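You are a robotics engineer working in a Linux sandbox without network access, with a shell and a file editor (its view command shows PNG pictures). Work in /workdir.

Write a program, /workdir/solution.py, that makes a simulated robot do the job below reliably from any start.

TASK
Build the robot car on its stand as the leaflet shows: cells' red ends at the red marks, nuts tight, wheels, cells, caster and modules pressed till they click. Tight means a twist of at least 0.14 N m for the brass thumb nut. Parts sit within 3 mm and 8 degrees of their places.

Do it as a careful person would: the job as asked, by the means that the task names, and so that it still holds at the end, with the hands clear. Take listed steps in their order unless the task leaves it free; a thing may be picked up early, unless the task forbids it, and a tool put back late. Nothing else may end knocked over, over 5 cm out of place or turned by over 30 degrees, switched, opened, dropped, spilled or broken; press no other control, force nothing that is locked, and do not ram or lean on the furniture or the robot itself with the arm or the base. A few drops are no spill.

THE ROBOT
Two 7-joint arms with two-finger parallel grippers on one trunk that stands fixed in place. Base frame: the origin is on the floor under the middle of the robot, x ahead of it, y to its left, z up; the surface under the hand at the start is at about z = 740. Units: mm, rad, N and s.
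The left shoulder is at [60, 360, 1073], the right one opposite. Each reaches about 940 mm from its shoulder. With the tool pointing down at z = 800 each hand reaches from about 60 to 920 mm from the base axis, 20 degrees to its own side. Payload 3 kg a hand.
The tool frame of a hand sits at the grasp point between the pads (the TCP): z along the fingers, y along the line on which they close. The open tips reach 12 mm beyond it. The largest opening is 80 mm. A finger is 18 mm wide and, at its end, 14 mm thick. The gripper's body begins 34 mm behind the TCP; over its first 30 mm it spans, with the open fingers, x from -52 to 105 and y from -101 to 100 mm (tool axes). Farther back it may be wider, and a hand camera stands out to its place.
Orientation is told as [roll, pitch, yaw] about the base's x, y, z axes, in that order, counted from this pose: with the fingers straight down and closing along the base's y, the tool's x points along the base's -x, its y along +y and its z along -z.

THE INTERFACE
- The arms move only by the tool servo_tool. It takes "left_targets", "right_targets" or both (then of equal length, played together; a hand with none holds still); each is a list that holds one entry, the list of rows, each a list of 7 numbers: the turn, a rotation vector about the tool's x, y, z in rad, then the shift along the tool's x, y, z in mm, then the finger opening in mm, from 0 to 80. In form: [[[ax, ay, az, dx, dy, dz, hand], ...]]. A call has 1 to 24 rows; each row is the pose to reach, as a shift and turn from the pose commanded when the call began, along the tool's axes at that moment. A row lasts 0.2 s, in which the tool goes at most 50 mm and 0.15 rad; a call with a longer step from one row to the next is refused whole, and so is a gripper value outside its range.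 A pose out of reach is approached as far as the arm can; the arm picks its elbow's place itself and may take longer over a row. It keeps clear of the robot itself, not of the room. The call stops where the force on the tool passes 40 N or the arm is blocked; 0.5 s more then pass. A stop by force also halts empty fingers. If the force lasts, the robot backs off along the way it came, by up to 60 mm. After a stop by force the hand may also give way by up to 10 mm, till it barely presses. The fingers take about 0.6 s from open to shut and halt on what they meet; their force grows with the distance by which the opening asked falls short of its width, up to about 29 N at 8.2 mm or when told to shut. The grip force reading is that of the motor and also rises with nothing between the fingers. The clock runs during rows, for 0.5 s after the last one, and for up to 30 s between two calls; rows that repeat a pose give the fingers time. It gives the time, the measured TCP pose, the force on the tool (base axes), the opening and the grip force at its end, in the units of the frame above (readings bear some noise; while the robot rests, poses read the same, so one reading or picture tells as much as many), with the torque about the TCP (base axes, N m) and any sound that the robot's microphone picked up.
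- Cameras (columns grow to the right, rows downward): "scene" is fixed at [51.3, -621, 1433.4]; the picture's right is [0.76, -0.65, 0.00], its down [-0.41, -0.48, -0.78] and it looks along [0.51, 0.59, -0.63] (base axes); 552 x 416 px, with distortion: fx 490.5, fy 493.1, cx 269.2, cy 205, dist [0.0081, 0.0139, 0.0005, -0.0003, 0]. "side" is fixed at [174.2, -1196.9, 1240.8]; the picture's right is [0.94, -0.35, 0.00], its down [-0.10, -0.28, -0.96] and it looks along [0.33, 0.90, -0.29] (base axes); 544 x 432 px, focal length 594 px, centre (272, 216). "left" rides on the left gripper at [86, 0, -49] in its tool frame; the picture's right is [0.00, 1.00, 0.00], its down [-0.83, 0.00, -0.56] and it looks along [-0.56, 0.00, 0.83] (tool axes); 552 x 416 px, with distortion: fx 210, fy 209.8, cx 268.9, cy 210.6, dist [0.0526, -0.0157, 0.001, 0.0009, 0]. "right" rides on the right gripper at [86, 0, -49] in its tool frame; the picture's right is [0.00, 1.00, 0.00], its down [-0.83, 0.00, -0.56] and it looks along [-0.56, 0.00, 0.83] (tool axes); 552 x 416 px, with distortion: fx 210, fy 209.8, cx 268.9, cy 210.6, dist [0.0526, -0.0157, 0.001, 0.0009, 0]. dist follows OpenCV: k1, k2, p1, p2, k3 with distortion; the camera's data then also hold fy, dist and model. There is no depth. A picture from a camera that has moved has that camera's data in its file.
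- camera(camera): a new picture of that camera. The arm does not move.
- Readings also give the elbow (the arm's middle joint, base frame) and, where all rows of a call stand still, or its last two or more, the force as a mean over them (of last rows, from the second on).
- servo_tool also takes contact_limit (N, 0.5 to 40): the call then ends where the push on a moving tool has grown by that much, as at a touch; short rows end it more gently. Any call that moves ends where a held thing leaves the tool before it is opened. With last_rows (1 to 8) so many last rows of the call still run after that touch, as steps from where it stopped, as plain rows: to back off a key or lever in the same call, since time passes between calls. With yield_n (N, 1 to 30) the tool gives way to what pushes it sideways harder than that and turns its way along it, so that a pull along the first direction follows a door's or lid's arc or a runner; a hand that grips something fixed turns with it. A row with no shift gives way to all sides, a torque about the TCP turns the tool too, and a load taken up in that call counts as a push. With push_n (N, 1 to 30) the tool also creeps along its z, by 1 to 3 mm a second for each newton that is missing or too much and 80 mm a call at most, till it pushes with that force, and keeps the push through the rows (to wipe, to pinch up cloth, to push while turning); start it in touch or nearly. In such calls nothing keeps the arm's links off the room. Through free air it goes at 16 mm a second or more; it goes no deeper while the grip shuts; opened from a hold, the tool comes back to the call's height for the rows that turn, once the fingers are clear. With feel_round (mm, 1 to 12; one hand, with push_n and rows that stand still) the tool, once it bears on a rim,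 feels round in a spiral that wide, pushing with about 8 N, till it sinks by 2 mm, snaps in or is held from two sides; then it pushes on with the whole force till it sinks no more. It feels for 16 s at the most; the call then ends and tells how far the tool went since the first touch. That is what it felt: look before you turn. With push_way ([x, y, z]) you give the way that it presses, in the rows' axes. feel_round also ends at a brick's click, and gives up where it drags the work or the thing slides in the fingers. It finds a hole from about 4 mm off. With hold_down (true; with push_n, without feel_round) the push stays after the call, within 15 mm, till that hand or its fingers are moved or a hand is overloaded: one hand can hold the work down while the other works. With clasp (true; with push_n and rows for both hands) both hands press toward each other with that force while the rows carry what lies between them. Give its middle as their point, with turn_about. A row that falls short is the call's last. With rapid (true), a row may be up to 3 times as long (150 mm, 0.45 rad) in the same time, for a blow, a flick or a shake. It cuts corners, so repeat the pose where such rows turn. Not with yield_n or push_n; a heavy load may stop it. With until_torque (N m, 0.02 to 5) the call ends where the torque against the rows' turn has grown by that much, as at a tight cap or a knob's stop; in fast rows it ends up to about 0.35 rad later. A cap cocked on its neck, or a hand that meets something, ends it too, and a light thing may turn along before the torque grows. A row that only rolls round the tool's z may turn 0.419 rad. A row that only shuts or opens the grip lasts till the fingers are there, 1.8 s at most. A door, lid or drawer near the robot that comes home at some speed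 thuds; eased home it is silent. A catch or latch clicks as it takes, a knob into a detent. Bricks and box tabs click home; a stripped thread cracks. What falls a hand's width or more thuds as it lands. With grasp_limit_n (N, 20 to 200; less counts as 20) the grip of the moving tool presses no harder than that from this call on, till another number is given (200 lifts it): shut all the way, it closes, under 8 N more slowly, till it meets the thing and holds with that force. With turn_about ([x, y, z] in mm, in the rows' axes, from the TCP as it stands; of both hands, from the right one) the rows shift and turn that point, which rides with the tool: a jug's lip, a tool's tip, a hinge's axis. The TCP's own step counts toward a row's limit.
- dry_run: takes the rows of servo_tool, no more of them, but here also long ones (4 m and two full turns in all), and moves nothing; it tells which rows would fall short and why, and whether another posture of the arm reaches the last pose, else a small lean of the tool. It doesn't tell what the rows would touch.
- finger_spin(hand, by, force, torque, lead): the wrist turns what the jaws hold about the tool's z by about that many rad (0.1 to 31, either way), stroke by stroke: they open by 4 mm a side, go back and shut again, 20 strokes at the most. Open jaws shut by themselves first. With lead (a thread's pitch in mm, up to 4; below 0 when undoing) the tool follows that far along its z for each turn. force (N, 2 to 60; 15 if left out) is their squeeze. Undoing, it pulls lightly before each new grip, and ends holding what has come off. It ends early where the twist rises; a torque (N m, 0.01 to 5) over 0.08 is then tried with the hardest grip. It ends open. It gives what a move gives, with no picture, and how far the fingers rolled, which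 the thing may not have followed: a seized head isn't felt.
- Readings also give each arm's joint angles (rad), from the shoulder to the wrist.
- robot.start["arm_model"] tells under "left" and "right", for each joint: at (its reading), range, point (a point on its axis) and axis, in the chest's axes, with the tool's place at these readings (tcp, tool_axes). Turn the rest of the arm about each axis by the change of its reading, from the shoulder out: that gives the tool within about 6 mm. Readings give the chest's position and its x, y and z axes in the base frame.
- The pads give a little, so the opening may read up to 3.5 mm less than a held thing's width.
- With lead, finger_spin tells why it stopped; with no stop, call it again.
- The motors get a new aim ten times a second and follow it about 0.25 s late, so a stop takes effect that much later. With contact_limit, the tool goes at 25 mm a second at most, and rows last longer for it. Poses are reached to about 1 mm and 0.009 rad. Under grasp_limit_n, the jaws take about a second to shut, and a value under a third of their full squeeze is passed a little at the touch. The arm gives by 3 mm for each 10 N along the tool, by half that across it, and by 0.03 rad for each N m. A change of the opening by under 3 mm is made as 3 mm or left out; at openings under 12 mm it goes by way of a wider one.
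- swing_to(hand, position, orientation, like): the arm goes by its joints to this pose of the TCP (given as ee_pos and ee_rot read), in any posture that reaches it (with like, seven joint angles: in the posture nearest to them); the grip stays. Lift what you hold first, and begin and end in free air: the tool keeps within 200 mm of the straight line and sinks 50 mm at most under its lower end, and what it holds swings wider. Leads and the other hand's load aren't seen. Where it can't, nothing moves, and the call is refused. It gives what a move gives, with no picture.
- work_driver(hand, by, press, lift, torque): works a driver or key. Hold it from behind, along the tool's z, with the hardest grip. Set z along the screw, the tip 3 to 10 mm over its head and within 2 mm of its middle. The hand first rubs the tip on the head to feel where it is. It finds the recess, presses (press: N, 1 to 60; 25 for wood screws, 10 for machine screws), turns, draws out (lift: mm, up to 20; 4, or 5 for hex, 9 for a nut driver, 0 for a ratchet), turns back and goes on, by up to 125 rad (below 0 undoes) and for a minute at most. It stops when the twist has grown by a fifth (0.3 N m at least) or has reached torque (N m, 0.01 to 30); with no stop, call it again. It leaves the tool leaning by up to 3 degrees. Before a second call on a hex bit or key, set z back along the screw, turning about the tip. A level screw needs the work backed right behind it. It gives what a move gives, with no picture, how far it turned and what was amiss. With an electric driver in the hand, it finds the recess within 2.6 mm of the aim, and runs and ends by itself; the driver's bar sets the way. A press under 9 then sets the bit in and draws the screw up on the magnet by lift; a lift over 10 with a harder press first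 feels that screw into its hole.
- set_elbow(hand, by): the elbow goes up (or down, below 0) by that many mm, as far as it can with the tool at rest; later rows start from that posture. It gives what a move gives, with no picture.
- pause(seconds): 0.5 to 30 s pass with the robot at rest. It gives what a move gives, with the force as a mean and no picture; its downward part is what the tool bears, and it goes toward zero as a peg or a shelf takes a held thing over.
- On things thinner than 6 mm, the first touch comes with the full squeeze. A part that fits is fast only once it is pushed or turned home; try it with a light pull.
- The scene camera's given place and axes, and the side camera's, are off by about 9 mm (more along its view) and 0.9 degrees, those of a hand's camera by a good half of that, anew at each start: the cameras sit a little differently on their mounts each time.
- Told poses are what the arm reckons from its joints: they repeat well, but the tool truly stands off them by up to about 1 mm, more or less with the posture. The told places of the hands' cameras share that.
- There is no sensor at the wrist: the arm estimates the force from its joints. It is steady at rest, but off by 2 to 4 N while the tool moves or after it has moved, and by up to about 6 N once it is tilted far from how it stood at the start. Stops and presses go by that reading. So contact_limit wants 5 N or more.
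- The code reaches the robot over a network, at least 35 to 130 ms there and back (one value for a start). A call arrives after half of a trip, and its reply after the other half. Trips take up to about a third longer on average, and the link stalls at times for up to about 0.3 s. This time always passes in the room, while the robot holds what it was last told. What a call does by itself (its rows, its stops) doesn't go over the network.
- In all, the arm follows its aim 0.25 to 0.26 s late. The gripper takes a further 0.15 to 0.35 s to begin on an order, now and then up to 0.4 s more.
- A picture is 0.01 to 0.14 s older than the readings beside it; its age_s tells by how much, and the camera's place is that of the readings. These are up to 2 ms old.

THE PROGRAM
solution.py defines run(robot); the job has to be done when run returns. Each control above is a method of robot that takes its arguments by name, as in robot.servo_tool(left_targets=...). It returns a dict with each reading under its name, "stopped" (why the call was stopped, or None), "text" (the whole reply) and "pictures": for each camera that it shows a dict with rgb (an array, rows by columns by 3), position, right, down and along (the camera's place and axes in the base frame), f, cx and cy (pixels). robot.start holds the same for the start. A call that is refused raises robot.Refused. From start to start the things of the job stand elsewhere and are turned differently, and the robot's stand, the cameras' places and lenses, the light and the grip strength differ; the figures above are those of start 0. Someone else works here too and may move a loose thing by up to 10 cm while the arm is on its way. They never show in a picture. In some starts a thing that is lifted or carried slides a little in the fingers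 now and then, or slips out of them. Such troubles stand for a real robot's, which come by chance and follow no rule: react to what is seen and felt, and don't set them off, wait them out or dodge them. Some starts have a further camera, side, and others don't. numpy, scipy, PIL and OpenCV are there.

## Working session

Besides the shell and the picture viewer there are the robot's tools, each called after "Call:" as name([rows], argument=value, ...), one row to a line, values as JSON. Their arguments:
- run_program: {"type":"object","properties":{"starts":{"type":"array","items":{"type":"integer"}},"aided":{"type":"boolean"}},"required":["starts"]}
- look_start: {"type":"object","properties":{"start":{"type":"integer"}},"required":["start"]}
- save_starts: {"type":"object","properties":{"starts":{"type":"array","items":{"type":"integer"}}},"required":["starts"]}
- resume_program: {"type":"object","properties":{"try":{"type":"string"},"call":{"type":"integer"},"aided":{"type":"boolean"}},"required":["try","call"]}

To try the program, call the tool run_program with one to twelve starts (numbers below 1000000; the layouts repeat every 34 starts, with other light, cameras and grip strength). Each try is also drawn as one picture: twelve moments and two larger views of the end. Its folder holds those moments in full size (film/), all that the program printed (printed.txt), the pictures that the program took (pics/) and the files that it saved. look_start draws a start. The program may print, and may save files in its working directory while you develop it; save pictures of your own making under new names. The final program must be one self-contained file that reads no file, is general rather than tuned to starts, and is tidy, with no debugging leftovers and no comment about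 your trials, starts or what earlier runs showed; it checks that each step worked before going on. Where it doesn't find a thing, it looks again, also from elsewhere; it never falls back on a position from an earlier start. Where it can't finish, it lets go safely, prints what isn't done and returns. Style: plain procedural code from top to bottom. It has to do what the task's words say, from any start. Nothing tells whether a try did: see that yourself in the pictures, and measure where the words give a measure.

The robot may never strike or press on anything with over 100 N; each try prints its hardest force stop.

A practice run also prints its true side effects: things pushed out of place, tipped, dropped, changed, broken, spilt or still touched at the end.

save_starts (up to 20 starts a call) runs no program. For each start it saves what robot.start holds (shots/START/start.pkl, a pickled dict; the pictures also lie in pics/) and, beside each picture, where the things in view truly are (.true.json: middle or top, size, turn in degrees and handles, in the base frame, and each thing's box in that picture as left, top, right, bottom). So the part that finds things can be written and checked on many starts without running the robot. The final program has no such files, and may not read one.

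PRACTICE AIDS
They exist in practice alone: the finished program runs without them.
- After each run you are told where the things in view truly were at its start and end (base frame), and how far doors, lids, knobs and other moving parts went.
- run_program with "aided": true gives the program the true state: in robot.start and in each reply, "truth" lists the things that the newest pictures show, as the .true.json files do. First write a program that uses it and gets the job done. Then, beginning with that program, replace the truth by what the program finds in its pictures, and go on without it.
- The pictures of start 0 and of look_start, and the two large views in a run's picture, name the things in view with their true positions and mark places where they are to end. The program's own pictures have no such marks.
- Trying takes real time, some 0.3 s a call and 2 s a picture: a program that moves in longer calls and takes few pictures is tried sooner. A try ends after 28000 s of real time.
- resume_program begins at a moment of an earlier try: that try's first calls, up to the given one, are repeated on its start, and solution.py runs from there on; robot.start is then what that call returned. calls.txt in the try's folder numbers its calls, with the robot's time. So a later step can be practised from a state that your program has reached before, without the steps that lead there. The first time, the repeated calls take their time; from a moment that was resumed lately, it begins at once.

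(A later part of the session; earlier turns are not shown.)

```bash
cd /workdir; cat src/h_track.py src/b_models.py
```

```text
# ---------------------------------------------------------------- keeping track of the things

COUNTS = {kind: 2 if kind in ("motor", "wheel", "cell", "lamp", "nut") else 1 for kind in KINDS}
STATIONS = [("right", 450, -130, 960, 0, 0), ("right", 450, -420, 960, 0, 0), ("right", 740, -420, 960, 0, 0),
            ("right", 700, -130, 980, 0, 10), ("right", 580, 0, 980, 0, 10),
            ("left", 450, 280, 960, 0, 0), ("left", 700, 260, 980, 0, 10), ("left", 640, 250, 960, 70, 10), ("left", 500, 250, 960, 90, 10)]


def middle_at(thing):
    return carry(thing["pose"], middle_of(MODELS[thing["kind"]]))


def drawn(things):
    return [(MODELS[thing["kind"]], thing["pose"]) for thing in things if thing["kind"] != "board" and thing["state"] not in ("held", "lost")]


def neighbours(world, thing):
    """The other things that may hide a thing or touch its outline."""
    return drawn([other for other in world["things"] if other is not thing and length(middle_at(other) - middle_at(thing)) < 250])


def on_table(world, place):
    if "car" not in world:
        return 450 < place[0] < 900 and abs(place[1]) < 300
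    x, y, _ = carry(inverse(world["car"]["pose"]), place)
    return room_gaps(world, np.r_[place[:2], TABLE + 10][None])[0] > -5 and place[0] > 250 and y > -600 and (abs(y) > 53 or abs(x + 24) > 88)


def settled(world, kind, pose):
    """A found pose, set to the way of resting that it is close to."""
    rest = min((rest for rest, _, _ in KINDS[kind][1]), key=lambda rest: tilt_between(kind, rest, pose))
    middle = carry(pose, middle_of(MODELS[kind]))
    floor = floor_at(world, kind, middle)
    if kind == "chassis":
        return frame(pose[:3, 3]) @ spin(Z, heading(pose[:2, 0]))
    if tilt_between(kind, rest, pose) > 7 or abs(carry(pose, SKINS[kind])[:, 2].min() - floor) > 3:
        return pose
    up = rest[2, :3]
    if kind in ROUND:
        axis = ROUND[kind]
        up = (up @ axis) * axis + length(np.cross(up, axis)) * np.cross(axis, np.cross(pose[2, :3], axis)) / length(np.cross(pose[2, :3], axis))
    pose = frame(turn=np.cross(pose[:3, :3] @ up, Z)) @ pose
    return resting(kind, pose, middle, 0, floor)


def find(world, kind, views, allowed, thing=None):
    """Looks for a part outside what the other known things cover. Gives how clearly the views show one, and its pose."""
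    frees = [clear_of(view, drawn([other for other in world["things"] if other is not thing])) for view in views]
    quality, pose = search(kind, views, frees, allowed, functools.partial(floor_at, world), thing and thing["pose"])
    log("find", kind, quality)
    return quality, None if pose is None else settled(world, kind, pose)


def enter(world, kind, pose, state):
    """Adds a thing to what is known."""
    world["things"].append({"kind": kind, "pose": pose, "state": state, "sure": kind != "lamp", "spots": [], "tries": 0, "clicks": np.inf, "tight": False})
    return world["things"][-1]


def note_board(world, deck):
    """The wooden board lies under the deck where that is first found."""
    if "board" not in world:
        world["board"] = enter(world, "board", deck, "fixed")


def take_stock(world, views):
    """Finds the chassis, the leaflet and then the parts, as far as the views show them."""
    for kind, count in COUNTS.items():
        for _ in range(count):
            quality, pose = find(world, kind, views, functools.partial(on_table, world))
            if kind == "chassis":
                if quality < 0.55:
                    return
                world["car"] = enter(world, kind, pose, "fitted")
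                world["leaflet"] = find_leaflet(views, [clear_of(view, drawn(world["things"])) for view in views], pose)
            elif quality < 0.55:
                enter(world, kind, world["car"]["pose"] @ shift(-20, 300 if kind in ("deck", "cell", "caster") else -300), "lost")
            else:
                enter(world, kind, pose, "loose")
                if kind == "deck":
                    note_board(world, pose)


def survey(world, higher):
    """Looks the table over with both hands' cameras, and learns from the same pictures how these sit on the hands."""
    shots = {side: [] for side in world["arms"]}
    for side, x, y, z, yaw, pitch in STATIONS:
        arm = world["arms"][side]
        tool = shift(x, y, z + higher) @ spin(Z, yaw) @ spin(Y, pitch) @ frame(turn=DOWN)
        swing(world, arm, postures(world, arm, tool[None], cloud_of([]), 0)[1][0])
        shots[side].append((picture_from(world, arm), arm["tool"]))
    views = []
    for side, arm in world["arms"].items():
        arm["mount"] = mount_from([picture for picture, _ in shots[side]], arm["opening"])[0]
        views += [view_of(picture, tool, arm["mount"], arm["opening"]) for picture, tool in shots[side]]
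    take_stock(world, views)


def spot_again(world, thing, views, radius):
    """Looks for a loose part within a radius of where it was. It counts as lost if it isn't there."""
    kind, last, middle = thing["kind"], thing["pose"], middle_at(thing)
    if on_car(world, thing):
        quality, pose = judge_near(kind, [last], views, neighbours(world, thing))
        log("near", quality)
    else:
        quality, pose = find(world, kind, views, lambda place: length((place - middle)[:2]) < radius, thing)
    if quality < 0.5:
        thing.update(state="lost", sure=False)
        return False
    if kind == "lamp":
        pose = min((pose @ turn for turn in LAMP_TURNS), key=lambda pose: angle_between(kind, pose, last))
    thing.update(pose=pose, state="loose", sure=thing["sure"] and gap_between(kind, pose, last) < 10)
    return True


def make_sure(world, thing):
    """Looks closely at a part if there is doubt how it lies. Only its bulb tells a lamp's ends and sides apart, so that has to show."""
    kind, views = thing["kind"], []
    for _ in range(0 if thing["sure"] else 3):
        axes = thing["pose"][:3, :3] * (kind == "lamp")
        views = look_at(world, middle_at(thing), 110 + radius_of(kind), lambda way: 15 * abs(way @ axes[:, 2]) + 4 * max(0, -way @ axes[:, 0])
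                        + 5 * sum(ramp(way @ view["camera"][:3, 2], 0.8, 1) for view in views) + 5 * way[2]) + views
        if not views:
            break
        if not spot_again(world, thing, views[:2], 40):
            raise Surprise("it is not where it was")
        if kind != "lamp":
            break
        pose = refine(world, thing, views, (2, 2, 0.6, 1, 1, 4))[0]
        bulbs = np.array([np.mean([bulb_shown(view, pose @ turn, neighbours(world, thing)) for view in views]) for turn in LAMP_TURNS])
        thing["pose"] = pose @ LAMP_TURNS[bulbs.argmax()]
        log("closely", bulbs * 10)
        show(views, thing, [])
        if bulbs.max() > 0.08 + 1.5 * np.sort(bulbs)[-2]:
            break
    thing["sure"] = True


def fallen(world, thing):
    """The pose of a part that has dropped straight down from where it was last."""
    others = neighbours(world, thing)
    drops = (shift(z=-drop) @ thing["pose"] for drop in range(0, 400, 3))
    return shift(z=4) @ next(pose for pose in drops if buried(thing["kind"], pose, others) > 0)


def look_for_change(world, thing):
    """Looks at the car again from where its seat was measured, for a part that has fallen onto it."""
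    arm, joints, earlier, seat = thing["seen before"]
    set_fingers(world, arm, 80)
    swing(world, arm, joints)
    views = []
    for before in earlier:
        if has_room(world, arm, before["tool"], 80, cloud_without(world, None)):
            settle(world, arm, before["tool"])
            views.append(look(world, arm))
            views[-1]["changed"] = changes(views[-1], before)
    others = drawn(world["things"])
    found = search_among(thing["kind"], views, others, lambda place: length((place - seat[:3, 3])[:2]) < 220, [seat, fallen(world, thing)])
    log("change", found[0], found[1])
    show(views + earlier, {"kind": thing["kind"], "pose": found[1]}, [])
    return found


def hunt(world, thing):
    """Goes over the car and the table from close by, outward from where a part was last seen, till it shows."""
    kind, last, car = thing["kind"], middle_at(thing), world["car"]["pose"][:3, 3]
    best = look_for_change(world, thing) if "seen before" in thing and length((last - car)[:2]) < 220 else (0.0, None)
    table = [car + (x, y, -PLATE) for x in (-250, -70, 110) for y in range(-480, 481, 192)]
    stations = [(place, -Z) for place in [np.r_[last[:2], TABLE]] + sorted(table, key=lambda place: length(place - last))]
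    stations[7:7] = [(car + (-24, 0, 0) - 50 * way, way) for way in (X, Y, -Y, -X)]
    for place, way in stations:
        if best[0] > 0.68:
            break
        views = look_at(world, place, 200, lambda direction: 12 * (1 - direction @ way))
        if views:
            best = best_of([best, find(world, kind, views, functools.partial(on_table, world), thing)])
            if way[2] == 0 and best[0] < 0.68:
                quality, pose = search_among(kind, views, drawn(world["things"]), lambda place: length(place - car) < 150, [])
                log("among", quality)
                best = best_of([best, (quality - 0.12, pose)])
            show(views, {"kind": kind, "pose": shift(*place) if best[1] is None else best[1]}, [])
    if best[0] < 0.5:
        raise Failure(f"the {kind} can't be found")
    thing.update(pose=settled(world, kind, best[1]), state="loose", sure=False)
    if kind == "deck":
        note_board(world, thing["pose"])


def refine(world, thing, views, slack, sigmas=(1.5, 1.2, 1, 1)):
    """A thing's pose, fitted closely to the views, and how well it agrees with them."""
    ground = carry(thing["pose"], SKINS[thing["kind"]])[:, 2].min()
    return fit(MODELS[thing["kind"]], thing["pose"], views, slack, sigmas, neighbours(world, thing), ground=ground)


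def is_gone(world, thing, view):
    """Whether a view shows that a thing is not where it is thought to be."""
    score, share = match(view, clear_of(view, []), thing["kind"], thing["pose"], 1)[0], in_sight(view, thing["kind"], thing["pose"], neighbours(world, thing))
    log("there", score, share)
    return share > 0.6 and score < 0.4


def locate_host(world, host, views):
    """Measures where the car, which has some play on its stand, and the part that takes the next one are, as the working hand sees them."""
    fitted = [thing for thing in world["things"] if thing["state"] == "fitted"]
    base = next((thing for thing in fitted if thing["kind"] == "deck"), world["car"])
    level = frame((*base["pose"][:2, 3], TABLE + PLATE + POST * (base["kind"] == "deck"))) @ spin(Z, heading(base["pose"][:2, 0]))
    pose, agreement = fit(MODELS[base["kind"]], base["pose"], views, (3, 3, 0.5, 0.06, 0.06, 1.5), (2, 1.5, 1.2, 1, 1), neighbours(world, base),
                          prior=level, ground=TABLE)
    change = pose @ inverse(base["pose"])
    log("base", agreement, inverse(base["pose"]) @ pose, pose[:3, 3])
    for thing in fitted:
        thing["pose"] = change @ thing["pose"]
    if host is not base:
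        before = host["pose"]
        host["pose"], agreement = refine(world, host, views, (0.3, 0.3, 0.3, 0.4, 0.4, 0.4))
        log("host", agreement, inverse(before) @ host["pose"])


def in_hand(arm, view, pose, slack=(2, 0.7, 2, 0.7, 6, 0.7), sigmas=(2.5, 2, 1.5, 1.2, 1, 1)):
    """The held part fitted to a view: its pose in the hand and how well it agrees."""
    kind = arm["load"]["kind"]
    seen, agreement = fit(MODELS[kind], pose, [dict(view, camera=arm["mount"], hand=view["hand"][:1])], slack, sigmas)
    return same_twin(kind, seen, pose), agreement


def locate_load(arm, view):
    """Measures how the held part sits in the hand.

    One camera tells distance poorly, but with the same error each time, so slides are told against a picture taken at the grip.
    """
    load = arm["load"]
    seen, agreement = in_hand(arm, view, load["in hand"] @ inverse(load["gripped"]) @ load["first seen"])
    if agreement < load["first agreement"] - 0.1:
        slides = [shift(x, 0, z) @ spin(Y, turn) for x, z, turn in itertools.product((0, 3, -3), (0, 3, 6), (0, 10, -10))]
        seen, agreement = max((in_hand(arm, view, slide @ load["first seen"]) for slide in slides), key=lambda found: found[1])
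    then, now = (project(view["lens"], carry(inverse(arm["mount"]) @ pose, SKINS[load["kind"]][::5])) for pose in (load["first seen"], seen))
    pixels = np.linalg.norm(now - then, axis=1).mean()
    start = seen @ inverse(load["first seen"]) @ load["gripped"] if pixels > 2 else load["gripped"]
    load["in hand"], tight = in_hand(arm, view, start, (0.15, 0.7, 0.5, 0.7, 1.5, 0.7), (1.2, 1, 1))
    log("load", agreement, "px", pixels, rel(load["kind"], seen, load["first seen"]), "tight", tight, rel(load["kind"], load["in hand"], load["gripped"]))


# ---------------------------------------------------------------- the things
# A part's axes are the car's once it is fitted: x to the rear, y to the robot's left, z up.
# The car's origin lies on the chassis plate, midway between its studs. Colours are told against the table's.

BLACK, WHITE, SILVER, WOOD = (0.22, 0.24, 0.27), (1.1, 1.18, 1.28), (0.95, 1.02, 1.1), (1.0, 0.78, 0.52)
RED, ORANGE, YELLOW, BRASS = (0.95, 0.27, 0.29), (1.3, 0.68, 0.39), (1.15, 0.98, 0.3), (0.9, 0.73, 0.24)
GREEN, TEAL, PURPLE = (0.22, 0.48, 0.35), (0.27, 0.85, 0.86), (0.58, 0.4, 0.85)
NAVY, BLUE, GREY, CREAM = (0.3, 0.47, 1.15), (0.28, 0.54, 0.98), (0.6, 0.6, 0.6), (1.25, 1.28, 1.19)
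ALONG_X, ALONG_Y = spin(Y, 90), spin(X, -90)
PLATE, POST, DECK, PITCH, THREAD = 26.6, 22.9, 3.6, 0.8, 5.0


def chassis_model():
    model = [box((-107.7, 60.5), (-51.7, 51.7), (-2.4, 0), BLUE), placed(shift(-86.9), rod(9.7, -1, 0.03, BLACK, 24)),
             box((-29, 41.3), (-25.1, 25.1), (0, 0.3), BLACK), box((-29, 41.3), (-2.3, 2.3), (0, 9.75), BLACK)]
    model += socket(6.15, 0, 32.2, 22.2, 3, 0, 9.8, BLACK, 0.8)
    for s in (1, -1):
        model += [box((50 * s - 5.25, 50 * s + 5.25), (-19.7, 19.7), (0, POST), BLUE),
                  placed(shift(50 * s), lathe([(2.3, POST), (2.3, 38.8), (1.5, 40.3)], SILVER, 12, True)),
                  box((-107.7, -22.3), (51.7 * s, 49.6 * s), (0, 9.1), BLUE), box((29, 37), (51.7 * s, 49.15 * s), (0, 8.4), BLUE),
                  box((-21.8, -9.8), (11.2 * s, 13.8 * s), (0, 0.4), RED), box((-17.1, -14.5), (6.5 * s, 18.5 * s), (0, 0.41), RED),
                  box((-33.25, -29.1), (4.5 * s, 20.5 * s), (0, 9.65), RED)]
        for end, d in ((-22.3, 1), (46.7, -1)):
            legs = (end + 0.05 * d, end + 8.6 * d)
            model += [box((end, end + 2.55 * d), (26.85 * s, 51.7 * s), (0, 18.1), BLUE, cuts=[((d, 0, 1), 1.3)]),
                      box(legs, (26.85 * s, 29.4 * s), (0, 18.1), BLUE, cuts=[((0, s, 1), 1.3)]),
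                      box(legs, (51.7 * s, 49.15 * s), (0, 18.1), BLUE, cuts=[((0, -s, 1), 1.3)])]
        model += [box((-116.1, -109.6), (22.7 * s, 38.3 * s), (-PLATE, 1.5), WOOD), box((62.2, 68.8), (22.7 * s, 38.3 * s), (-PLATE, 1.5), WOOD),
                  box((-61.8, -34.3), (52.3 * s, 60.4 * s), (-PLATE, 1.5), WOOD), box((-109.5, 62.1), (22.7 * s, 37.9 * s), (-PLATE, -2.6), WOOD),
                  box((-60.5, -34.6), (60.4 * s, 85.9 * s), (-PLATE, 2 - PLATE), SILVER)]
    return model


def deck_model():
    model = [box((-108.5, 60.5), (-29, 29), (0, DECK), WHITE), box((-19.2, 38.4), (-52.2, 52.2), (0.01, DECK - 0.01), WHITE)]
    model += [placed(shift(x), rod(2.85, 1, DECK + 0.03, BLACK, 16)) for x in (-50, 50)]
    for end, d in ((-35.8, 1), (35, -1)):
        model.append(box((end, end + 2 * d), (-29, 29), (DECK, 7.6), WHITE))
        model += [box((end + 0.05 * d, end + 10.5 * d), (29 * s, 27 * s), (DECK, 7.6), WHITE) for s in (1, -1)]
    for x, y, half_x, half_y in ((-78.7, 0, 6.2, 11.7), (-99.3, 19.8, 6.2, 6.2), (-99.3, -19.8, 6.2, 6.2),
                                 (-3.3, 39.9, 9.15, 5.15), (-3.3, -39.9, 7.2, 7.2)):
        model += socket(x, y, half_x, half_y, 2.05, DECK, 9, BLACK, 1.2)
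    return model


def board_model():
    """The wooden board with the caster's cup, in the axes of the deck that lies on it."""
    cup = [rod(14.8, -12, 8, WOOD), rod(10, 0, 8.03, BLACK)]
    return [box((-123, 75), (-60, 149), (-18, -12), WOOD)] + [placed(shift(36, 112), body) for body in cup]


@functools.cache
def finger_models(opening):
    def slab(rows, colour):
        return hull([(s * x, opening / 2 + y, z) for x, ys, z in rows for y in ys for s in (1, -1)], colour)

    finger = [slab([(8.7, (0, 9.4), -5.45), (8.7, (0, 9.4), 9.3), (5.7, (0, 9.4), 12.3)], BLACK),
              slab([(8.9, (9.4, 14.05), -5.8), (8.9, (9.4, 14.05), 9.3), (5.9, (9.4, 14.05), 12.3)], WHITE),
              slab([(8.9, (7.95, 15.55), -5.8), (10.15, (17.7, 25.4), -22.75)], WHITE),
              box((-10.15, 10.15), (opening / 2 + 11.8, opening / 2 + 25.4), (-42, -22.8), WHITE)]
    return finger + [placed(spin(Z, 180), body) for body in finger]


MODELS = {
    "chassis": chassis_model(),
    "deck": deck_model(),
    "board": board_model(),
    "leaflet": [hull([(x, y, z) for x, z in ((0, 0), (150, 260), (170, 0)) for y in (-212, 212)], WHITE)],
    "motor": [rounded((-4.3, 31.7), (-9.35, 9.35), (-11, 11), 2.3, YELLOW), rounded((-16.1, -3.5), (-8.9, 8.9), (-10.5, 10.5), 4.4, YELLOW),
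              rounded((-26.8, -16.6), (-8, 8), (-10, 10), 3.7, SILVER), rounded((-31.7, -27.7), (-9.3, 9.3), (-11, 11), 1.6, BLACK),
              placed(shift(21) @ ALONG_Y, lathe([(2.55, 9), (2.55, 22), (1.55, 23.5)], WHITE, 12, True))],
    "wheel": [rod(28.85, 0, 19.2, BLACK, 30), rod(21.7, 18, 19.3, WHITE, 30), rod(19.9, 18, 19.35, GREY, 30), rod(5.7, 18, 19.6, RED)],
    "caster": [rod(13.9, 0, 2.9, WHITE, 24), lathe([(8.95, 2.9), (8.95, 15.6), (8, 16.6)], WHITE),
               lathe([(7.4, -12.5), (9.35, -10.5), (9.35, 0)], WHITE), placed(shift(z=-12), ball(6.7, SILVER))],
    "cell": [placed(ALONG_X, body) for body in (rod(9, -22.4, 31.1, TEAL), rod(9, -31, -22.4, RED), rod(8.5, -31.8, 32.2, SILVER),
                                                rod(3.3, -32.8, -31.8, SILVER, 12))],
    "nut": [rod(10.65, 3.8, 14, BRASS), rod(6.55, 0, 3.8, BRASS), rod(2.75, 13, 14.05, BLACK, 12)],
    "servo": [box((-6, 6), (-11.45, 11.45), (0, 22.7), NAVY, 0.4), box((-5.9, 5.9), (-15.5, 15.5), (16, 17.9), NAVY),
              rod(5.25, 22.7, 26.8, WHITE), box((-8.3, 8.3), (-10.5, 10.5), (26.9, 29), WHITE)]
             + socket(0, 0, 6.25, 8.4, 2.25, 26.8, 33.9, WHITE, 1.3),
    "controller": [box((-33.3, 33.3), (-26.3, 26.3), (0, 4.1), BLACK), box((-33.3, 33.3), (-26.3, 26.3), (4.1, 6), GREEN),
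                   box((20.1, 32.8), (-0.3, 11.8), (6, 13.5), SILVER, 0.5), placed(shift(27.1, -14.1), rod(2.7, 6, 12.5, NAVY, 12)),
                   placed(shift(-5.9) @ spin(Z, 45), box((-6, 6), (-6, 6), (6, 7.2), BLACK))]
                  + socket(-6, 22, 21.3, 2.25, 2.1, 6, 14.3, BLACK, 1.2) + socket(-6, -22, 13.3, 2.25, 2.1, 6, 14.3, BLACK, 1.2),
    "driver": [box((-24, 24), (-25.8, 25.8), (7.9, 9.4), RED), box((-21, 21), (20, 24), (0, 7.9), BLACK),
               box((-13, 13), (-24, -20), (0, 7.9), BLACK), box((-7.6, 12.1), (-10.1, 10.1), (9.4, 13.4), BLACK)]
              + [box((-7.65, 12.15), (y - 0.73, y + 0.73), (9.4, 25.3), BLACK) for y in np.linspace(-10.1, 10.1, 6)]
              + [box((-22.7, -14.6), (9.5 * s, 20.4 * s), (9.4, 18.5), BLUE, 0.5) for s in (1, -1)],
    "radio": [box((-8.8, 8.8), (-5, 5), (0, 7), BLACK), box((-9, 9), (-0.7, 0.7), (7, 32.8), PURPLE), box((-6.9, 6.9), (-3.15, 3.15), (9.3, 22.8), SILVER)],
    "buzzer": [box((-6.9, 6.9), (-6.9, 6.9), (0, 6.9), BLACK), lathe([(6.8, 6.9), (6.8, 18), (5.8, 18.95)], BLACK), rod(5.25, 18, 19.05, WHITE)],
    "lamp": [box((-5.95, 5.95), (-5.95, 5.95), (0, 20.9), ORANGE, 0.4), placed(shift(-6.75, 0, 14.45), ball(4.55, CREAM))],
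    "sonar": [box((-5.8, 5.8), (-7.9, 7.9), (0, 8), BLACK), box((3.6, 5.3), (-22.45, 22.45), (8, 28.9), BLUE)]
             + [placed(shift(0, y, 18.4) @ ALONG_X, rod(8, -8.3, 3.6, SILVER)) for y in (13, -13)],
}
SKINS = {kind: skin(model, 8 if kind in ("board", "leaflet") else 3) for kind, model in MODELS.items()}

# The colour that gives a kind away, and the ways it can rest: each with the turn after which it looks the same, and how odd it is.
LEVEL, OVER = np.eye(4), spin(X, 180)
KINDS = {
    "chassis": (BLUE, [(LEVEL, 360, 0)]),
    "deck": (WHITE, [(LEVEL, 360, 0)]),
    "motor": (YELLOW, [(LEVEL, 360, 0), (OVER, 360, 0), (spin(X, 90), 360, 0.1), (spin(Y, -15) @ spin(X, -90), 360, 0.15)]),
    "controller": (GREEN, [(LEVEL, 360, 0)]),
    "driver": (RED, [(LEVEL, 360, 0)]),
    "wheel": (BLACK, [(LEVEL, 1, 0), (OVER, 1, 0.25), (spin(X, 90), 360, 0.25)]),
    "cell": (TEAL, [(LEVEL, 360, 0)]),
    "sonar": (BLUE, [(spin(Y, -90), 360, 0), (spin(Y, 91.4), 360, 0.03), (LEVEL, 360, 0.05)]),
    "servo": (NAVY, [(spin(Y, 84.7), 360, 0), (LEVEL, 180, 0.05), (spin(X, 76), 360, 0.1), (OVER, 180, 0.1)]),
    "lamp": (ORANGE, [(spin(X, 90), 360, 0), (spin(X, -90), 360, 0), (spin(Y, 90), 360, 0.03), (spin(Y, -70), 360, 0.08), (LEVEL, 360, 0.05)]),
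    "radio": (PURPLE, [(spin(X, 96.7), 360, 0), (LEVEL, 180, 0.05)]),
    "nut": (BRASS, [(LEVEL, 1, 0), (OVER, 1, 0.1), (spin(X, 90), 360, 0.1)]),
    "buzzer": (BLACK, [(spin(X, 90), 360, 0), (LEVEL, 90, 0.05)]),
    "caster": (WHITE, [(spin(X, 90), 360, 0), (spin(X, 110), 360, 0), (spin(X, 66), 360, 0), (LEVEL, 1, 0), (OVER, 1, 0.1)]),
}
ROUND = {"caster": Z, "cell": X, "wheel": Z, "nut": Z}
ASKEW = ("cell", "caster")
UNMISTAKABLE = ("deck", "wheel", "controller")
SYMMETRY = {"servo": 180, "radio": 180, "buzzer": 90}
# The turns of a lamp that move nothing but its bulb.
LAMP_TURNS = [flip @ spin(Z, turn) for flip in (LEVEL, shift(z=20.9) @ OVER) for turn in range(0, 360, 90)]


def same_twin(kind, pose, like):
    """Of the poses in which a part looks the same, the one nearest to another."""
    if kind in ROUND:
        turn = Rotation.from_matrix((inverse(pose) @ like)[:3, :3]).as_quat()
        return pose @ spin(ROUND[kind], np.degrees(2 * np.arctan2(turn[:3] @ ROUND[kind], turn[3])))
    return max((pose @ spin(Z, turn) for turn in range(0, 360, SYMMETRY.get(kind, 360))), key=lambda twin: (twin * like)[:3, :3].sum())


def gap_between(kind, pose, other):
    """The most that any point of a part moves from one pose to another."""
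    points = SKINS[kind][::5]
    return np.linalg.norm(carry(same_twin(kind, pose, other), points) - carry(other, points), axis=1).max()


def angle_between(kind, pose, other):
    return np.degrees(length(turn_of(same_twin(kind, pose, other) @ inverse(other))))


def tilt_between(kind, pose, other):
    """By how many degrees a part must be tipped to rest in one way instead of the other."""
    if kind in ROUND:
        return abs(np.diff(np.degrees(np.arccos(np.clip([pose[2, :3] @ ROUND[kind], other[2, :3] @ ROUND[kind]], -1, 1))))[0])
    turns = range(0, 360, SYMMETRY.get(kind, 360))
    return np.degrees(np.arccos(min(1, max(max(-1, (pose @ spin(Z, turn))[2, :3] @ other[2, :3]) for turn in turns))))
```

```bash
cd /workdir; cat src/d_find.py; cat dev/t37.py dev/lg.sh
```

```text
# ---------------------------------------------------------------- the hand cameras

DESIGN_MOUNT = frame((86, 0, -49), np.array([[0, -0.8268, -0.5625], [1, 0, 0], [0, -0.5625, 0.8268]]))


def view_of(picture, tool, mount, opening):
    """A picture with its camera's pose and the fingers that stand in it."""
    lens = lens_of(picture)
    rgb = picture["rgb"].astype(np.float32)
    free = np.ones(rgb.shape[:2], bool)
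    free[int(project(lens, carry(inverse(mount), (18, 0, -37)))[0, 1]):] = False
    return {"lens": lens, "rgb": rgb, "camera": tool @ mount, "open": free, "hand": [(finger_models(round(opening, 1)), inverse(mount))]}


def pad_spots(dark):
    """The middles of the two largest dark patches, left one first."""
    dark = cv2.morphologyEx(dark.astype(np.uint8), cv2.MORPH_OPEN, np.ones((7, 7), np.uint8))
    _, _, stats, middles = cv2.connectedComponentsWithStats(dark)
    return np.array(sorted(middles[1 + np.argsort(-stats[1:, 4])[:2]].tolist()))


def mount_from(pictures, opening):
    """Where the camera truly sits on the hand, from the open fingers in several pictures."""
    lens, fingers = lens_of(pictures[0]), finger_models(opening)
    window = np.array([90, 235, 450, 375])
    grey = crop(np.max([picture["rgb"].mean(2) for picture in pictures], 0), window)
    seen = pad_spots(grey < (2 * np.percentile(grey, 1.5) + np.median(grey)) / 3)
    pose = inverse(DESIGN_MOUNT)
    for _ in range(3 if len(seen) == 2 else 0):
        drawing = draw(lens, [(fingers, pose)], window, 1)
        drawn = pad_spots(drawing["colours"][drawing["label"][0], 0] < 0.5)
        scale = length(drawn[1] - drawn[0]) / length(seen[1] - seen[0])
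        spots = [(spots.mean(0) + window[:2] - lens["matrix"][:2, 2]) / lens["matrix"][0, 0] for spots in (seen, drawn)]
        pose = frame(pose[2, 3] * np.r_[spots[0] * scale - spots[1], scale - 1]) @ pose
    views = [dict(view_of(picture, pose, inverse(pose), opening), hand=[]) for picture in pictures]
    pose, agreement = fit(fingers, pose, views, (6, 6, 6, 0.5, 0.5, 0.5), (2.5, 2, 1.6, 1.3, 1, 1))
    return inverse(pose), agreement


# ---------------------------------------------------------------- finding things in a picture

def likeness(view, colour):
    """How much each pixel looks like a colour, from 0 to 1."""
    if "hsv" not in view:
        rgb = view["rgb"] + 1
        small = cv2.resize(rgb, None, fx=0.125, fy=0.125, interpolation=cv2.INTER_AREA)
        steep = cv2.resize(np.tensordot(view["camera"][2, :3], view["lens"]["rays"][:, 0], 1), small.shape[1::-1])
        warmth = small[..., 0] / small[..., 2]
        table = np.median(small[(steep <= np.percentile(steep, 60)) & (warmth >= min(1, np.percentile(warmth, 30)))], 0)
        tint = small / table / (small / table).mean(2, keepdims=True)
        plain = (np.abs(tint - 1).max(2, keepdims=True) < 0.045).astype(np.float32)
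        local = (blur(small * plain, 5) + 0.01 * table) / (blur(plain, 5)[..., None] + 0.01)
        view["hsv"] = cv2.cvtColor(rgb / cv2.resize(local, rgb.shape[1::-1]), cv2.COLOR_RGB2HSV).transpose(2, 0, 1)
    if colour not in view:
        hue, saturation, value = view["hsv"]
        own = cv2.cvtColor(np.float32([[colour]]), cv2.COLOR_RGB2HSV)[0, 0, 0]
        apart = np.abs((hue - own + 180) % 360 - 180)
        if colour == BLACK:
            view[colour] = ramp(value, 0.7, 0.45) * ramp(saturation, 0.55, 0.35)
        elif colour == GREY:
            view[colour] = ramp(saturation, 0.4, 0.25)
        elif colour in (WHITE, SILVER, CREAM):
            view[colour] = ramp(apart, 60, 30) * ramp(saturation, 0.03, 0.08) * ramp(saturation, 0.35, 0.22) * ramp(value, 0.45, 0.7)
        else:
            width = 6 if 10 < own < 60 else 11
            view[colour] = ramp(apart, 2 * width, width * 0.7) * ramp(saturation, 0.18, 0.42) * ramp(value, 0.15, 0.3)
    return view[colour]


def grain_of(image, floor):
    """The direction of the edges in an image, as doubled angles that fade where an edge is faint."""
    across, down = slopes_of(blur(image, 1.0))
    xx, yy, xy = ((a * b) @ np.ones(image.shape[2], np.float32) for a, b in ((across, across), (down, down), (across, down)))
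    return np.dstack([xx - yy, 2 * xy]) / (xx + yy + floor ** 2)[..., None]


def grain_in(view):
    if "grain" not in view:
        view["grain"] = blur(grain_of(np.log(view["rgb"] + 25), 0.03), 0.7)
    return view["grain"]


def on_plane(view, pixel, height):
    """Where the ray through a pixel meets a level plane."""
    flat = cv2.undistortPoints(np.float32([[pixel]]), view["lens"]["matrix"], view["lens"]["dist"])[0, 0]
    ray = view["camera"][:3, :3] @ np.r_[flat, 1]
    return view["camera"][:3, 3] + ray * (height - view["camera"][2, 3]) / min(ray[2], -0.01)


def clear_of(view, things):
    """The pixels that neither the hand nor these things (model, pose) cover."""
    free = view["open"].copy()
    for model, pose in view["hand"] + [(model, inverse(view["camera"]) @ pose) for model, pose in things]:
        key = (id(model), pose.tobytes())
        if key not in view:
            window = window_of(view["lens"], carry(pose, corners_of(model)), 10)
            taken = draw(view["lens"], [(model, pose)], window, 1)["label"][0] > 0
            view[key] = window, taken.size and cv2.dilate(taken.astype(np.uint8), np.ones((5, 5), np.uint8)) == 0
        crop(free, view[key][0])[:] &= view[key][1] != 0
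    return free


def match(view, free, kind, pose, reach):
    """Slides a model's outline and colours over the free pixels. Gives the best score and the pose there."""
    lens, model = view["lens"], MODELS[kind]
    in_camera = inverse(view["camera"]) @ pose
    window = window_of(lens, carry(in_camera, corners_of(model)), 4)
    if min(window[2:] - window[:2]) < 10:
        return 0.0, pose
    drawing = draw(lens, [(model, in_camera)], window, 1)
    label = drawing["label"][0]
    body = (label > 0).astype(np.float32)
    shades = drawing["colours"] * np.random.default_rng(0).uniform(0.85, 1.15, (len(drawing["colours"]), 1))
    grain = grain_of(np.dstack([np.log(shades[label]), body]).astype(np.float32), 0.15)
    ring = cv2.dilate(body, np.ones((9, 9), np.uint8)) - cv2.dilate(body, np.ones((3, 3), np.uint8))
    wide = np.clip(window + [-reach, -reach, reach, reach], 0, np.tile(lens["size"], 2))
    mask = crop(free, wide).astype(np.float32)
    scores = cv2.matchTemplate(crop(grain_in(view), wide) * mask[..., None], grain, cv2.TM_CCORR) / (np.linalg.norm(grain, axis=2).sum() + 10)
    for colour in {part["colour"] for part in model}:
        area = (drawing["colours"] == np.float32(colour)).all(1)[label].astype(np.float32)
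        weights = area * (0.35 / (body.sum() + 10) + 0.06 / (area.sum() + 20))
        if colour == KINDS[kind][0]:
            weights -= 0.35 * ring / (ring.sum() + 10)
        scores += cv2.matchTemplate(crop(likeness(view, colour), wide) * mask, weights, cv2.TM_CCORR)
    _, score, _, spot = cv2.minMaxLoc(scores)
    middle = carry(pose, middle_of(model))
    pixel = project(lens, carry(in_camera, middle_of(model)))[0] + spot + wide[:2] - window[:2]
    return score, frame(on_plane(view, pixel, middle[2]) - middle) @ pose


def resting(kind, rest, place, yaw, floor):
    """The pose of a part that rests on a floor with its middle over a place."""
    pose = spin(Z, yaw) @ rest
    middle = carry(pose, middle_of(MODELS[kind]))
    return shift(place[0] - middle[0], place[1] - middle[1], floor - carry(pose, SKINS[kind])[:, 2].min()) @ pose


def radius_of(kind):
    return np.linalg.norm(SKINS[kind] - middle_of(MODELS[kind]), axis=1).max()


def spots_of(views, frees, feature, kind, allowed):
    """Places on the table where the views agree on a patch of some feature, of a kind's size. The clearest come first."""
    size = np.sqrt(np.prod(np.sort(np.ptp(SKINS[kind], axis=0))[1:]))
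    maps, places = [], []
    for view, free in zip(views, frees):
        height = view["camera"][2, 3] - TABLE
        sigma = 0.125 * size * view["lens"]["matrix"][0, 0] / height
        small = cv2.resize((feature(view) * free).astype(np.float32), None, fx=0.5, fy=0.5, interpolation=cv2.INTER_AREA)
        maps.append(blur(small, sigma) - blur(small, 2 * sigma))
        peaks = np.argwhere((maps[-1] == cv2.dilate(maps[-1], np.ones((2 * int(sigma) + 3,) * 2, np.uint8))) & (maps[-1] > 0.03))
        spots = [on_plane(view, 2.0 * peak[::-1] + 0.5, TABLE + 0.1 * size + 8) for peak in peaks]
        places += [spot for spot in spots if length(spot - view["camera"][:3, 3]) < 2.4 * height and allowed(spot)]
    support, weights = np.zeros(len(places)), np.full(len(places), 1e-9)
    for view, free, strength in zip(views, frees, maps if places else ()):
        points = carry(inverse(view["camera"]), places)
        pixels = project(view["lens"], points).astype(int)
        columns, rows = np.clip(pixels, 0, view["lens"]["size"] - 2).T
        weight = (pixels == np.c_[columns, rows]).all(1) * free[rows, columns] / (points ** 2).sum(1) ** 1.5
        support, weights = support + weight * strength[rows // 2, columns // 2], weights + weight
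    return [places[k] for k in np.argsort(-support / weights)]


def places_of(views, frees, kind, allowed):
    """Where a part may lie: first where its own colour shows, then where there are any sharp edges."""
    places, apart = [], 0.5 * radius_of(kind) + 4
    for feature in (lambda view: likeness(view, KINDS[kind][0]), lambda view: np.linalg.norm(grain_in(view), axis=2)):
        most = len(places) + 7
        for place in spots_of(views, frees, feature, kind, allowed):
            if len(places) < most and all(length(place - other) > apart for other in places):
                places.append(place)
                yield place


def guesses_at(view, free, kind, place, floor, expected):
    """The ways in which a part may lie near a place, the likeliest first: (score, oddness, pose)."""
    radius = radius_of(kind)
    reach = int((0.35 * radius + 7) * view["lens"]["matrix"][0, 0] / length(view["camera"][:3, 3] - place)) + 4
    guesses = []
    for rest, period, oddness in KINDS[kind][1]:
        oddness *= expected is None or tilt_between(kind, rest, expected) > 20
        for yaw in np.linspace(0, period, int(np.ceil(period / min(20, 400 / radius))), endpoint=False):
            score, pose = match(view, free, kind, resting(kind, rest, place, yaw, floor), reach)
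            guesses.append((score - oddness, oddness, pose))
    return sorted(guesses, key=lambda guess: -guess[0])


def showing(view, free, kind, pose):
    """How well a view would show a part: the share of it on free pixels, and its size there in pixels a mm."""
    points = carry(inverse(view["camera"]) @ pose, SKINS[kind][::7])
    pixels = project(view["lens"], points).round().astype(int)
    inside = ((pixels >= 3) & (pixels < view["lens"]["size"] - 3)).all(1) & (points[:, 2] > 10)
    return free[pixels[inside, 1], pixels[inside, 0]].sum() / len(points), view["lens"]["matrix"][0, 0] / length(points.mean(0))


def judge(kind, pose, views, frees):
    """Fits a guess to the first view and tries it on the others. Gives how well it agrees with them, and its pose."""
    lean = 8 if kind in ASKEW else 2
    pose, agreement = fit(MODELS[kind], pose, views[:1], (20, 20, 0.5, lean, lean, 30), (2.5, 2, 1.5, 1.2, 1))
    fits = [(pose, agreement)] + [fit(MODELS[kind], pose, [view], (3, 3, 3, 2, 2, 2), (2, 1.5, 1)) for view in views[1:]]
    return np.mean([agreement + match(view, free, kind, seen, 1)[0] for (seen, agreement), view, free in zip(fits, views, frees)]) / 2, pose


def best_views(kind, pose, views, frees):
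    """Up to three views that show a part well, the best one first, and their free pixels."""
    shown = [showing(view, free, kind, pose) for view, free in zip(views, frees)]
    order = sorted(range(len(views)), key=lambda k: -shown[k][0] ** 2 * shown[k][1])
    chosen = [k for k in order[:3] if k == order[0] or shown[k][0] > 0.6 and shown[k][1] > 0.6 * shown[order[0]][1]]
    return [views[k] for k in chosen], [frees[k] for k in chosen]


def search(kind, views, frees, allowed, floor_at, expected=None):
    """Looks for a thing of a kind, first as it is expected, then at all allowed places.

    Gives how well the best find agrees with the views, and its pose.
    """
    best, places = (0.0, None, []), places_of(views, frees, kind, allowed)
    if expected is not None:
        chosen, free = best_views(kind, expected, views, frees)
        quality, pose = judge(kind, match(chosen[0], free[0], kind, expected, 12)[1], chosen, free)
        best, places = (quality + 0.02, pose, chosen), itertools.chain([carry(expected, middle_of(MODELS[kind]))], places)
    for place in () if kind in UNMISTAKABLE and best[0] > 0.6 else places:
        floor = floor_at(kind, place)
        chosen, free = best_views(kind, resting(kind, KINDS[kind][1][0][0], place, 0, floor), views, frees)
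        guesses, tried = guesses_at(chosen[0], free[0], kind, place, floor, expected), []
        for score, oddness, pose in guesses:
            if score > max(0.35, 0.8 * guesses[0][0], 0.6 * best[0]) and len(tried) < 4 and all(angle_between(kind, pose, other) > 35 for other in tried):
                tried.append(pose)
                quality, pose = judge(kind, pose, chosen, free)
                best = max(best, (quality - oddness, pose, chosen), key=lambda find: find[0])
        if best[0] > 0.8:
            break
    quality, pose, chosen = best
    if len(chosen) > 1:
        pose = fit(MODELS[kind], pose, chosen, (8, 8, 3, 6, 6, 10) if kind in ASKEW else (8, 8, 1, 2, 2, 10), (2.5, 2, 1.5, 1.2, 1))[0]
    return quality, pose


def outline_in(view, model, pose, others, margin):
    """A window round a model, the pixels there that it would fill if it were alone, and those of them that nothing hides."""
    items = items_in(view, model, pose, others)
    window = window_of(view["lens"], carry(items[0][1], corners_of(items[0][0])), margin)
    alone, among = (draw(view["lens"], some, window, 1) for some in (items[:1], items))
    return window, alone["label"][0] > 0, (among["owners"][among["label"][0]] == 0) & crop(view["open"], window)


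def in_sight(view, kind, pose, others):
    _, whole, shown = outline_in(view, MODELS[kind], pose, others, 1)
    return shown.sum() / (1 + whole.sum())


def rating(kind, pose, views, others):
    """How well a part in this pose agrees with the views that show it: its edges, its colours and, if known, the pixels that have changed."""
    total = weight = 0.0
    for view in views:
        window, whole, shown = outline_in(view, MODELS[kind], pose, others, 20)
        share = ramp(shown.sum() / (1 + whole.sum()), 0.25, 0.8)
        score = (fit(MODELS[kind], pose, [view], (1, 1, 1, 1, 1, 1), (1,), others)[1] + match(view, clear_of(view, []), kind, pose, 1)[0]) / 2
        if "changed" in view:
            changed = crop(view["changed"], window)
            score *= 0.5 + 0.7 * (shown & changed).sum() / (1 + (shown | changed).sum())
        total, weight = total + share * score, weight + share
    return total / max(1, weight)


def bulb_shown(view, pose, others):
    """How much of a lamp's bulb the view shows where it would be in this pose, from 0 to 1."""
    body, bulb = MODELS["lamp"][:1], MODELS["lamp"][1:]
    window, whole, shown = outline_in(view, bulb, pose, [(body, pose), *others], 1)
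    return (crop(likeness(view, CREAM), window) * shown).sum() / (1 + whole.sum())


def changes(view, before):
    """The pixels that look otherwise than in an earlier view from the same place."""
    now, then = (blur(np.log(picture["rgb"] + 20), 1) for picture in (view, before))
    then += np.median(now - then, (0, 1))
    kernel = np.ones((5, 5), np.uint8)
    apart = np.maximum(now - cv2.dilate(then, kernel), cv2.erode(then, kernel) - now).max(2)
    return cv2.morphologyEx((apart > 0.15).astype(np.uint8), cv2.MORPH_OPEN, kernel[:3, :3]) > 0


@functools.cache
def attitudes(kind):
    """Ways for a part to lie or lean. A small one may have any side up."""
    radius, found = radius_of(kind), []
    sides = [LEVEL] if len(KINDS[kind][1]) == 1 else [LEVEL, OVER, ALONG_X, ALONG_Y, spin(X, 90), spin(Y, -90)]
    for tilt, axis, side in itertools.product((0, 10, -10) if kind == "deck" else (0, 22, -22, 45, -45), (X, Y), sides):
        if all(tilt_between(kind, spin(axis, tilt) @ side, other) > 8 for other in found):
            found.append(spin(axis, tilt) @ side)
    return [spin(Z, yaw) @ pose for pose in found for yaw in np.arange(0, 360, min(20, 600 / radius))]


def strays(view, kind, others):
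    """Patches on or beside known things that have changed, or else have a part's colour where they should not: (strength, place)."""
    lens, colour = view["lens"], KINDS[kind][0]
    scene = draw(lens, [(model, inverse(view["camera"]) @ pose) for model, pose in others], np.r_[0, 0, lens["size"]], 1)
    near, own = scene["near"][0], (scene["colours"] == np.float32(colour)).all(1)[scene["label"][0]].astype(np.uint8)
    odd = view["changed"] if "changed" in view else likeness(view, colour) * (cv2.dilate(own, np.ones((7, 7), np.uint8)) == 0)
    sigma = 0.3 * np.sort(np.ptp(SKINS[kind], axis=0))[1] * lens["matrix"][0, 0] / (view["camera"][2, 3] - TABLE - 20)
    patches = blur((odd * clear_of(view, [])).astype(np.float32), sigma)
    peaks = (patches == cv2.dilate(patches, np.ones((4 * int(sigma) + 3,) * 2, np.uint8))) & (patches > 0.12)
    for row, column in np.argwhere(peaks & (cv2.dilate(near, np.ones((61, 61), np.uint8)) > 0)):
        height = carry(view["camera"], lens["rays"][:, 0, row, column] / near[row, column])[2] if near[row, column] else TABLE
        yield patches[row, column], on_plane(view, (column, row), height + 10)


def buried(kind, pose, others):
    """The share of a part that would stick in other things or in the table."""
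    points = carry(pose, SKINS[kind][::4])
    depths = [depth_in(body, carry(inverse(place), points)) for model, place in others for body in model]
    return np.mean(np.min(depths + [points[:, 2] - TABLE], 0) < -2)


def judge_among(kind, pose, views, others):
    """Fits a guess to the first view, moves it along the line of sight till the others agree, and fits it to all."""
    pose = fit(MODELS[kind], pose, views[:1], (20, 20, 2, 20, 20, 30), (2.5, 2, 1.5, 1.2), others)[0]
    ray = carry(pose, middle_of(MODELS[kind])) - views[0]["camera"][:3, 3]
    poses = [frame(ray * along / length(ray)) @ pose for along in (0, *range(-24, 25, 4))]
    pose = max(poses, key=lambda pose: sum(match(view, clear_of(view, []), kind, pose, 1)[0] for view in views[1:]))
    pose = fit(MODELS[kind], pose, views, (6, 6, 6, 15, 15, 15), (2.5, 2, 1.5, 1.2, 1, 1), others)[0]
    return rating(kind, pose, views, others) - 2 * buried(kind, pose, others), pose


def best_of(finds):
    return max(finds, key=lambda find: find[0], default=(0.0, None))


def judge_near(kind, poses, views, others):
    """The best that becomes of some likely poses of a part among other things."""
    finds = []
    for pose in poses:
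        close = fit(MODELS[kind], pose, views, (2, 2, 3, 3, 3, 3), (2, 1.5, 1.2, 1, 1), others)[0]
        finds.append((0.03 + rating(kind, close, views, others), close))
        ranked = sorted(views, key=lambda view: -in_sight(view, kind, pose, others))
        finds.append(judge_among(kind, match(ranked[0], clear_of(ranked[0], []), kind, pose, 12)[1], ranked, others))
    return best_of(finds)


def search_among(kind, views, others, allowed, likely):
    """Looks for a part that lies on or against other things: first in some likely poses, then in any."""
    best, places, middle = judge_near(kind, likely, views, others), [], middle_of(MODELS[kind])
    patches = [(strength, place, view) for view in views for strength, place in strays(view, kind, others) if allowed(place)]
    for _, place, view in sorted(patches, key=lambda patch: -patch[0]):
        if best[0] > 0.85 or len(places) == 3 or any(length(place - other) < 0.6 * radius_of(kind) for other in places):
            continue
        places.append(place)
        reach = int((0.5 * radius_of(kind) + 5) * view["lens"]["matrix"][0, 0] / length(view["camera"][:3, 3] - place))
        free, tried = clear_of(view, []) & (blur(view.get("changed", view["open"]).astype(np.float32), 3) > 0.1), []
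        guesses = [match(view, free, kind, frame(place - carry(pose, middle)) @ pose, reach) for pose in attitudes(kind)]
        for score, pose in sorted(guesses, key=lambda guess: -guess[0])[:80]:
            if score > max(0.35, 0.6 * best[0]) and len(tried) < 8 and all(angle_between(kind, pose, other) > 30 for other in tried):
                tried.append(pose)
                best = best_of([best, judge_among(kind, pose, [view] + [other for other in views if other is not view], others)])
    return best


def line_strength(views, frees, pose, start, end):
    """How clearly the views show an edge along a line."""
    total = 0.0
    for view, free in zip(views, frees):
        pixels = project(view["lens"], carry(inverse(view["camera"]) @ pose, np.linspace(start, end, 80)))
        way = np.gradient(pixels[:, 0] + 1j * pixels[:, 1])
        columns, rows = np.clip(pixels.round().astype(int), 0, view["lens"]["size"] - 1).T
        grain = grain_in(view)[rows, columns] @ [1, 1j]
        total -= np.mean((grain * np.exp(-2j * np.angle(way))).real * free[rows, columns] * (np.abs(pixels[:, 0] - columns) < 1))
    return total


def find_leaflet(views, frees, car):
    """The leaflet leans behind the car: finds the line of its foot, then its two sides."""
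    feet = np.array([[shift(car[0, 3] + x, car[1, 3], TABLE) @ spin(Z, yaw) for x in range(110, 200, 2)] for yaw in range(-6, 7)])
    strengths = np.array([[line_strength(views, frees, foot, (0, -200, 0), (0, 200, 0)) for foot in row] for row in feet])
    best = strengths.max(1).argmax()
    first = np.argmax(strengths[best] > 0.7 * strengths.max())
    foot = feet[best, first + strengths[best, first:first + 3].argmax()]
    edges = [((0, -212, 0), (0, 212, 0), 4), ((0, 212, 0), (60, 212, 104), 1), ((0, -212, 0), (60, -212, 104), 1)]
    return max((foot @ shift(y=y) for y in range(-150, 151, 2)),
               key=lambda pose: sum(weight * line_strength(views, frees, pose, start, end) for start, end, weight in edges))
from d0 import *
import re
def state(folder,ck,call):
    w,_,_=pickle.load(open(f'/workdir/runs/{folder}/world_{ck:04d}.pk','rb'))
    line=[l for l in open(f'/workdir/runs/{folder}/texts.txt') if l.startswith(f'{call} ')][0]
    r={'text':''}
    for k,v in re.findall(r'((?:left|right)_[a-z_ ]+): (\[[^\]]*\]|[-\d.]+)',line): r[k]=json.loads(v)
    note(w,r);return w
if __name__=='__main__':
    w=state('020_start40',71,107);arm=w['arms']['left'];print(arm['range'],arm['parked'])
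    cell=[t for t in w['things'] if t['kind']=='cell'];cell=min(cell,key=lambda t:length(t['pose'][:2,3]-(632,235)))
    cell['pose']=frame((417,242,748.9))@spin(Z,-60)
    step=dict(leaflet_steps()[1],host=w['car']);plan=plan_fitting(w,cell,step)
    print(plan['above'],plan['over'],arm['joints'])
    cell.update({'state':'held','in hand':inverse(plan['grip'])});arm['load']=cell
    cloud=cloud_of([t for t in w['things'] if t is not cell])
    print(route(w,arm,plan['over'],cloud))
    joints=np.linspace(arm['joints'],plan['over'],12);tools=chain(arm,joints)[0]
    print(tools[:,:3,3].T,arm_gaps(w,arm,joints,cloud),table_gaps(tools,17),[round(hand_gap(w,t,17,cloud[::3],load_of(arm))) for t in tools],sep='\n')
#!/bin/bash
# lg.sh run "step name" [max lines] [skip]
awk -v s="=== $2 t=" 'index($0,"===")>0 {on=index($0,s)>0} on' /workdir/runs/$1/log.txt | grep -vE "find |there |SOUND.*snap$|show " | sed 's/STOPPED servo_tool stopped in row [0-9]* (.* hand): //; s/stopped in row [0-9]* (.* hand): //; s/; the commanded pose is now the measured one//; s/-0\.0/0/g; s/0\.0 /0 /g' | grep -v "^[0-9]* it sank and" | tail -n +${4:-1} | head -${3:-60} | cut -c1-${W:-190}
```

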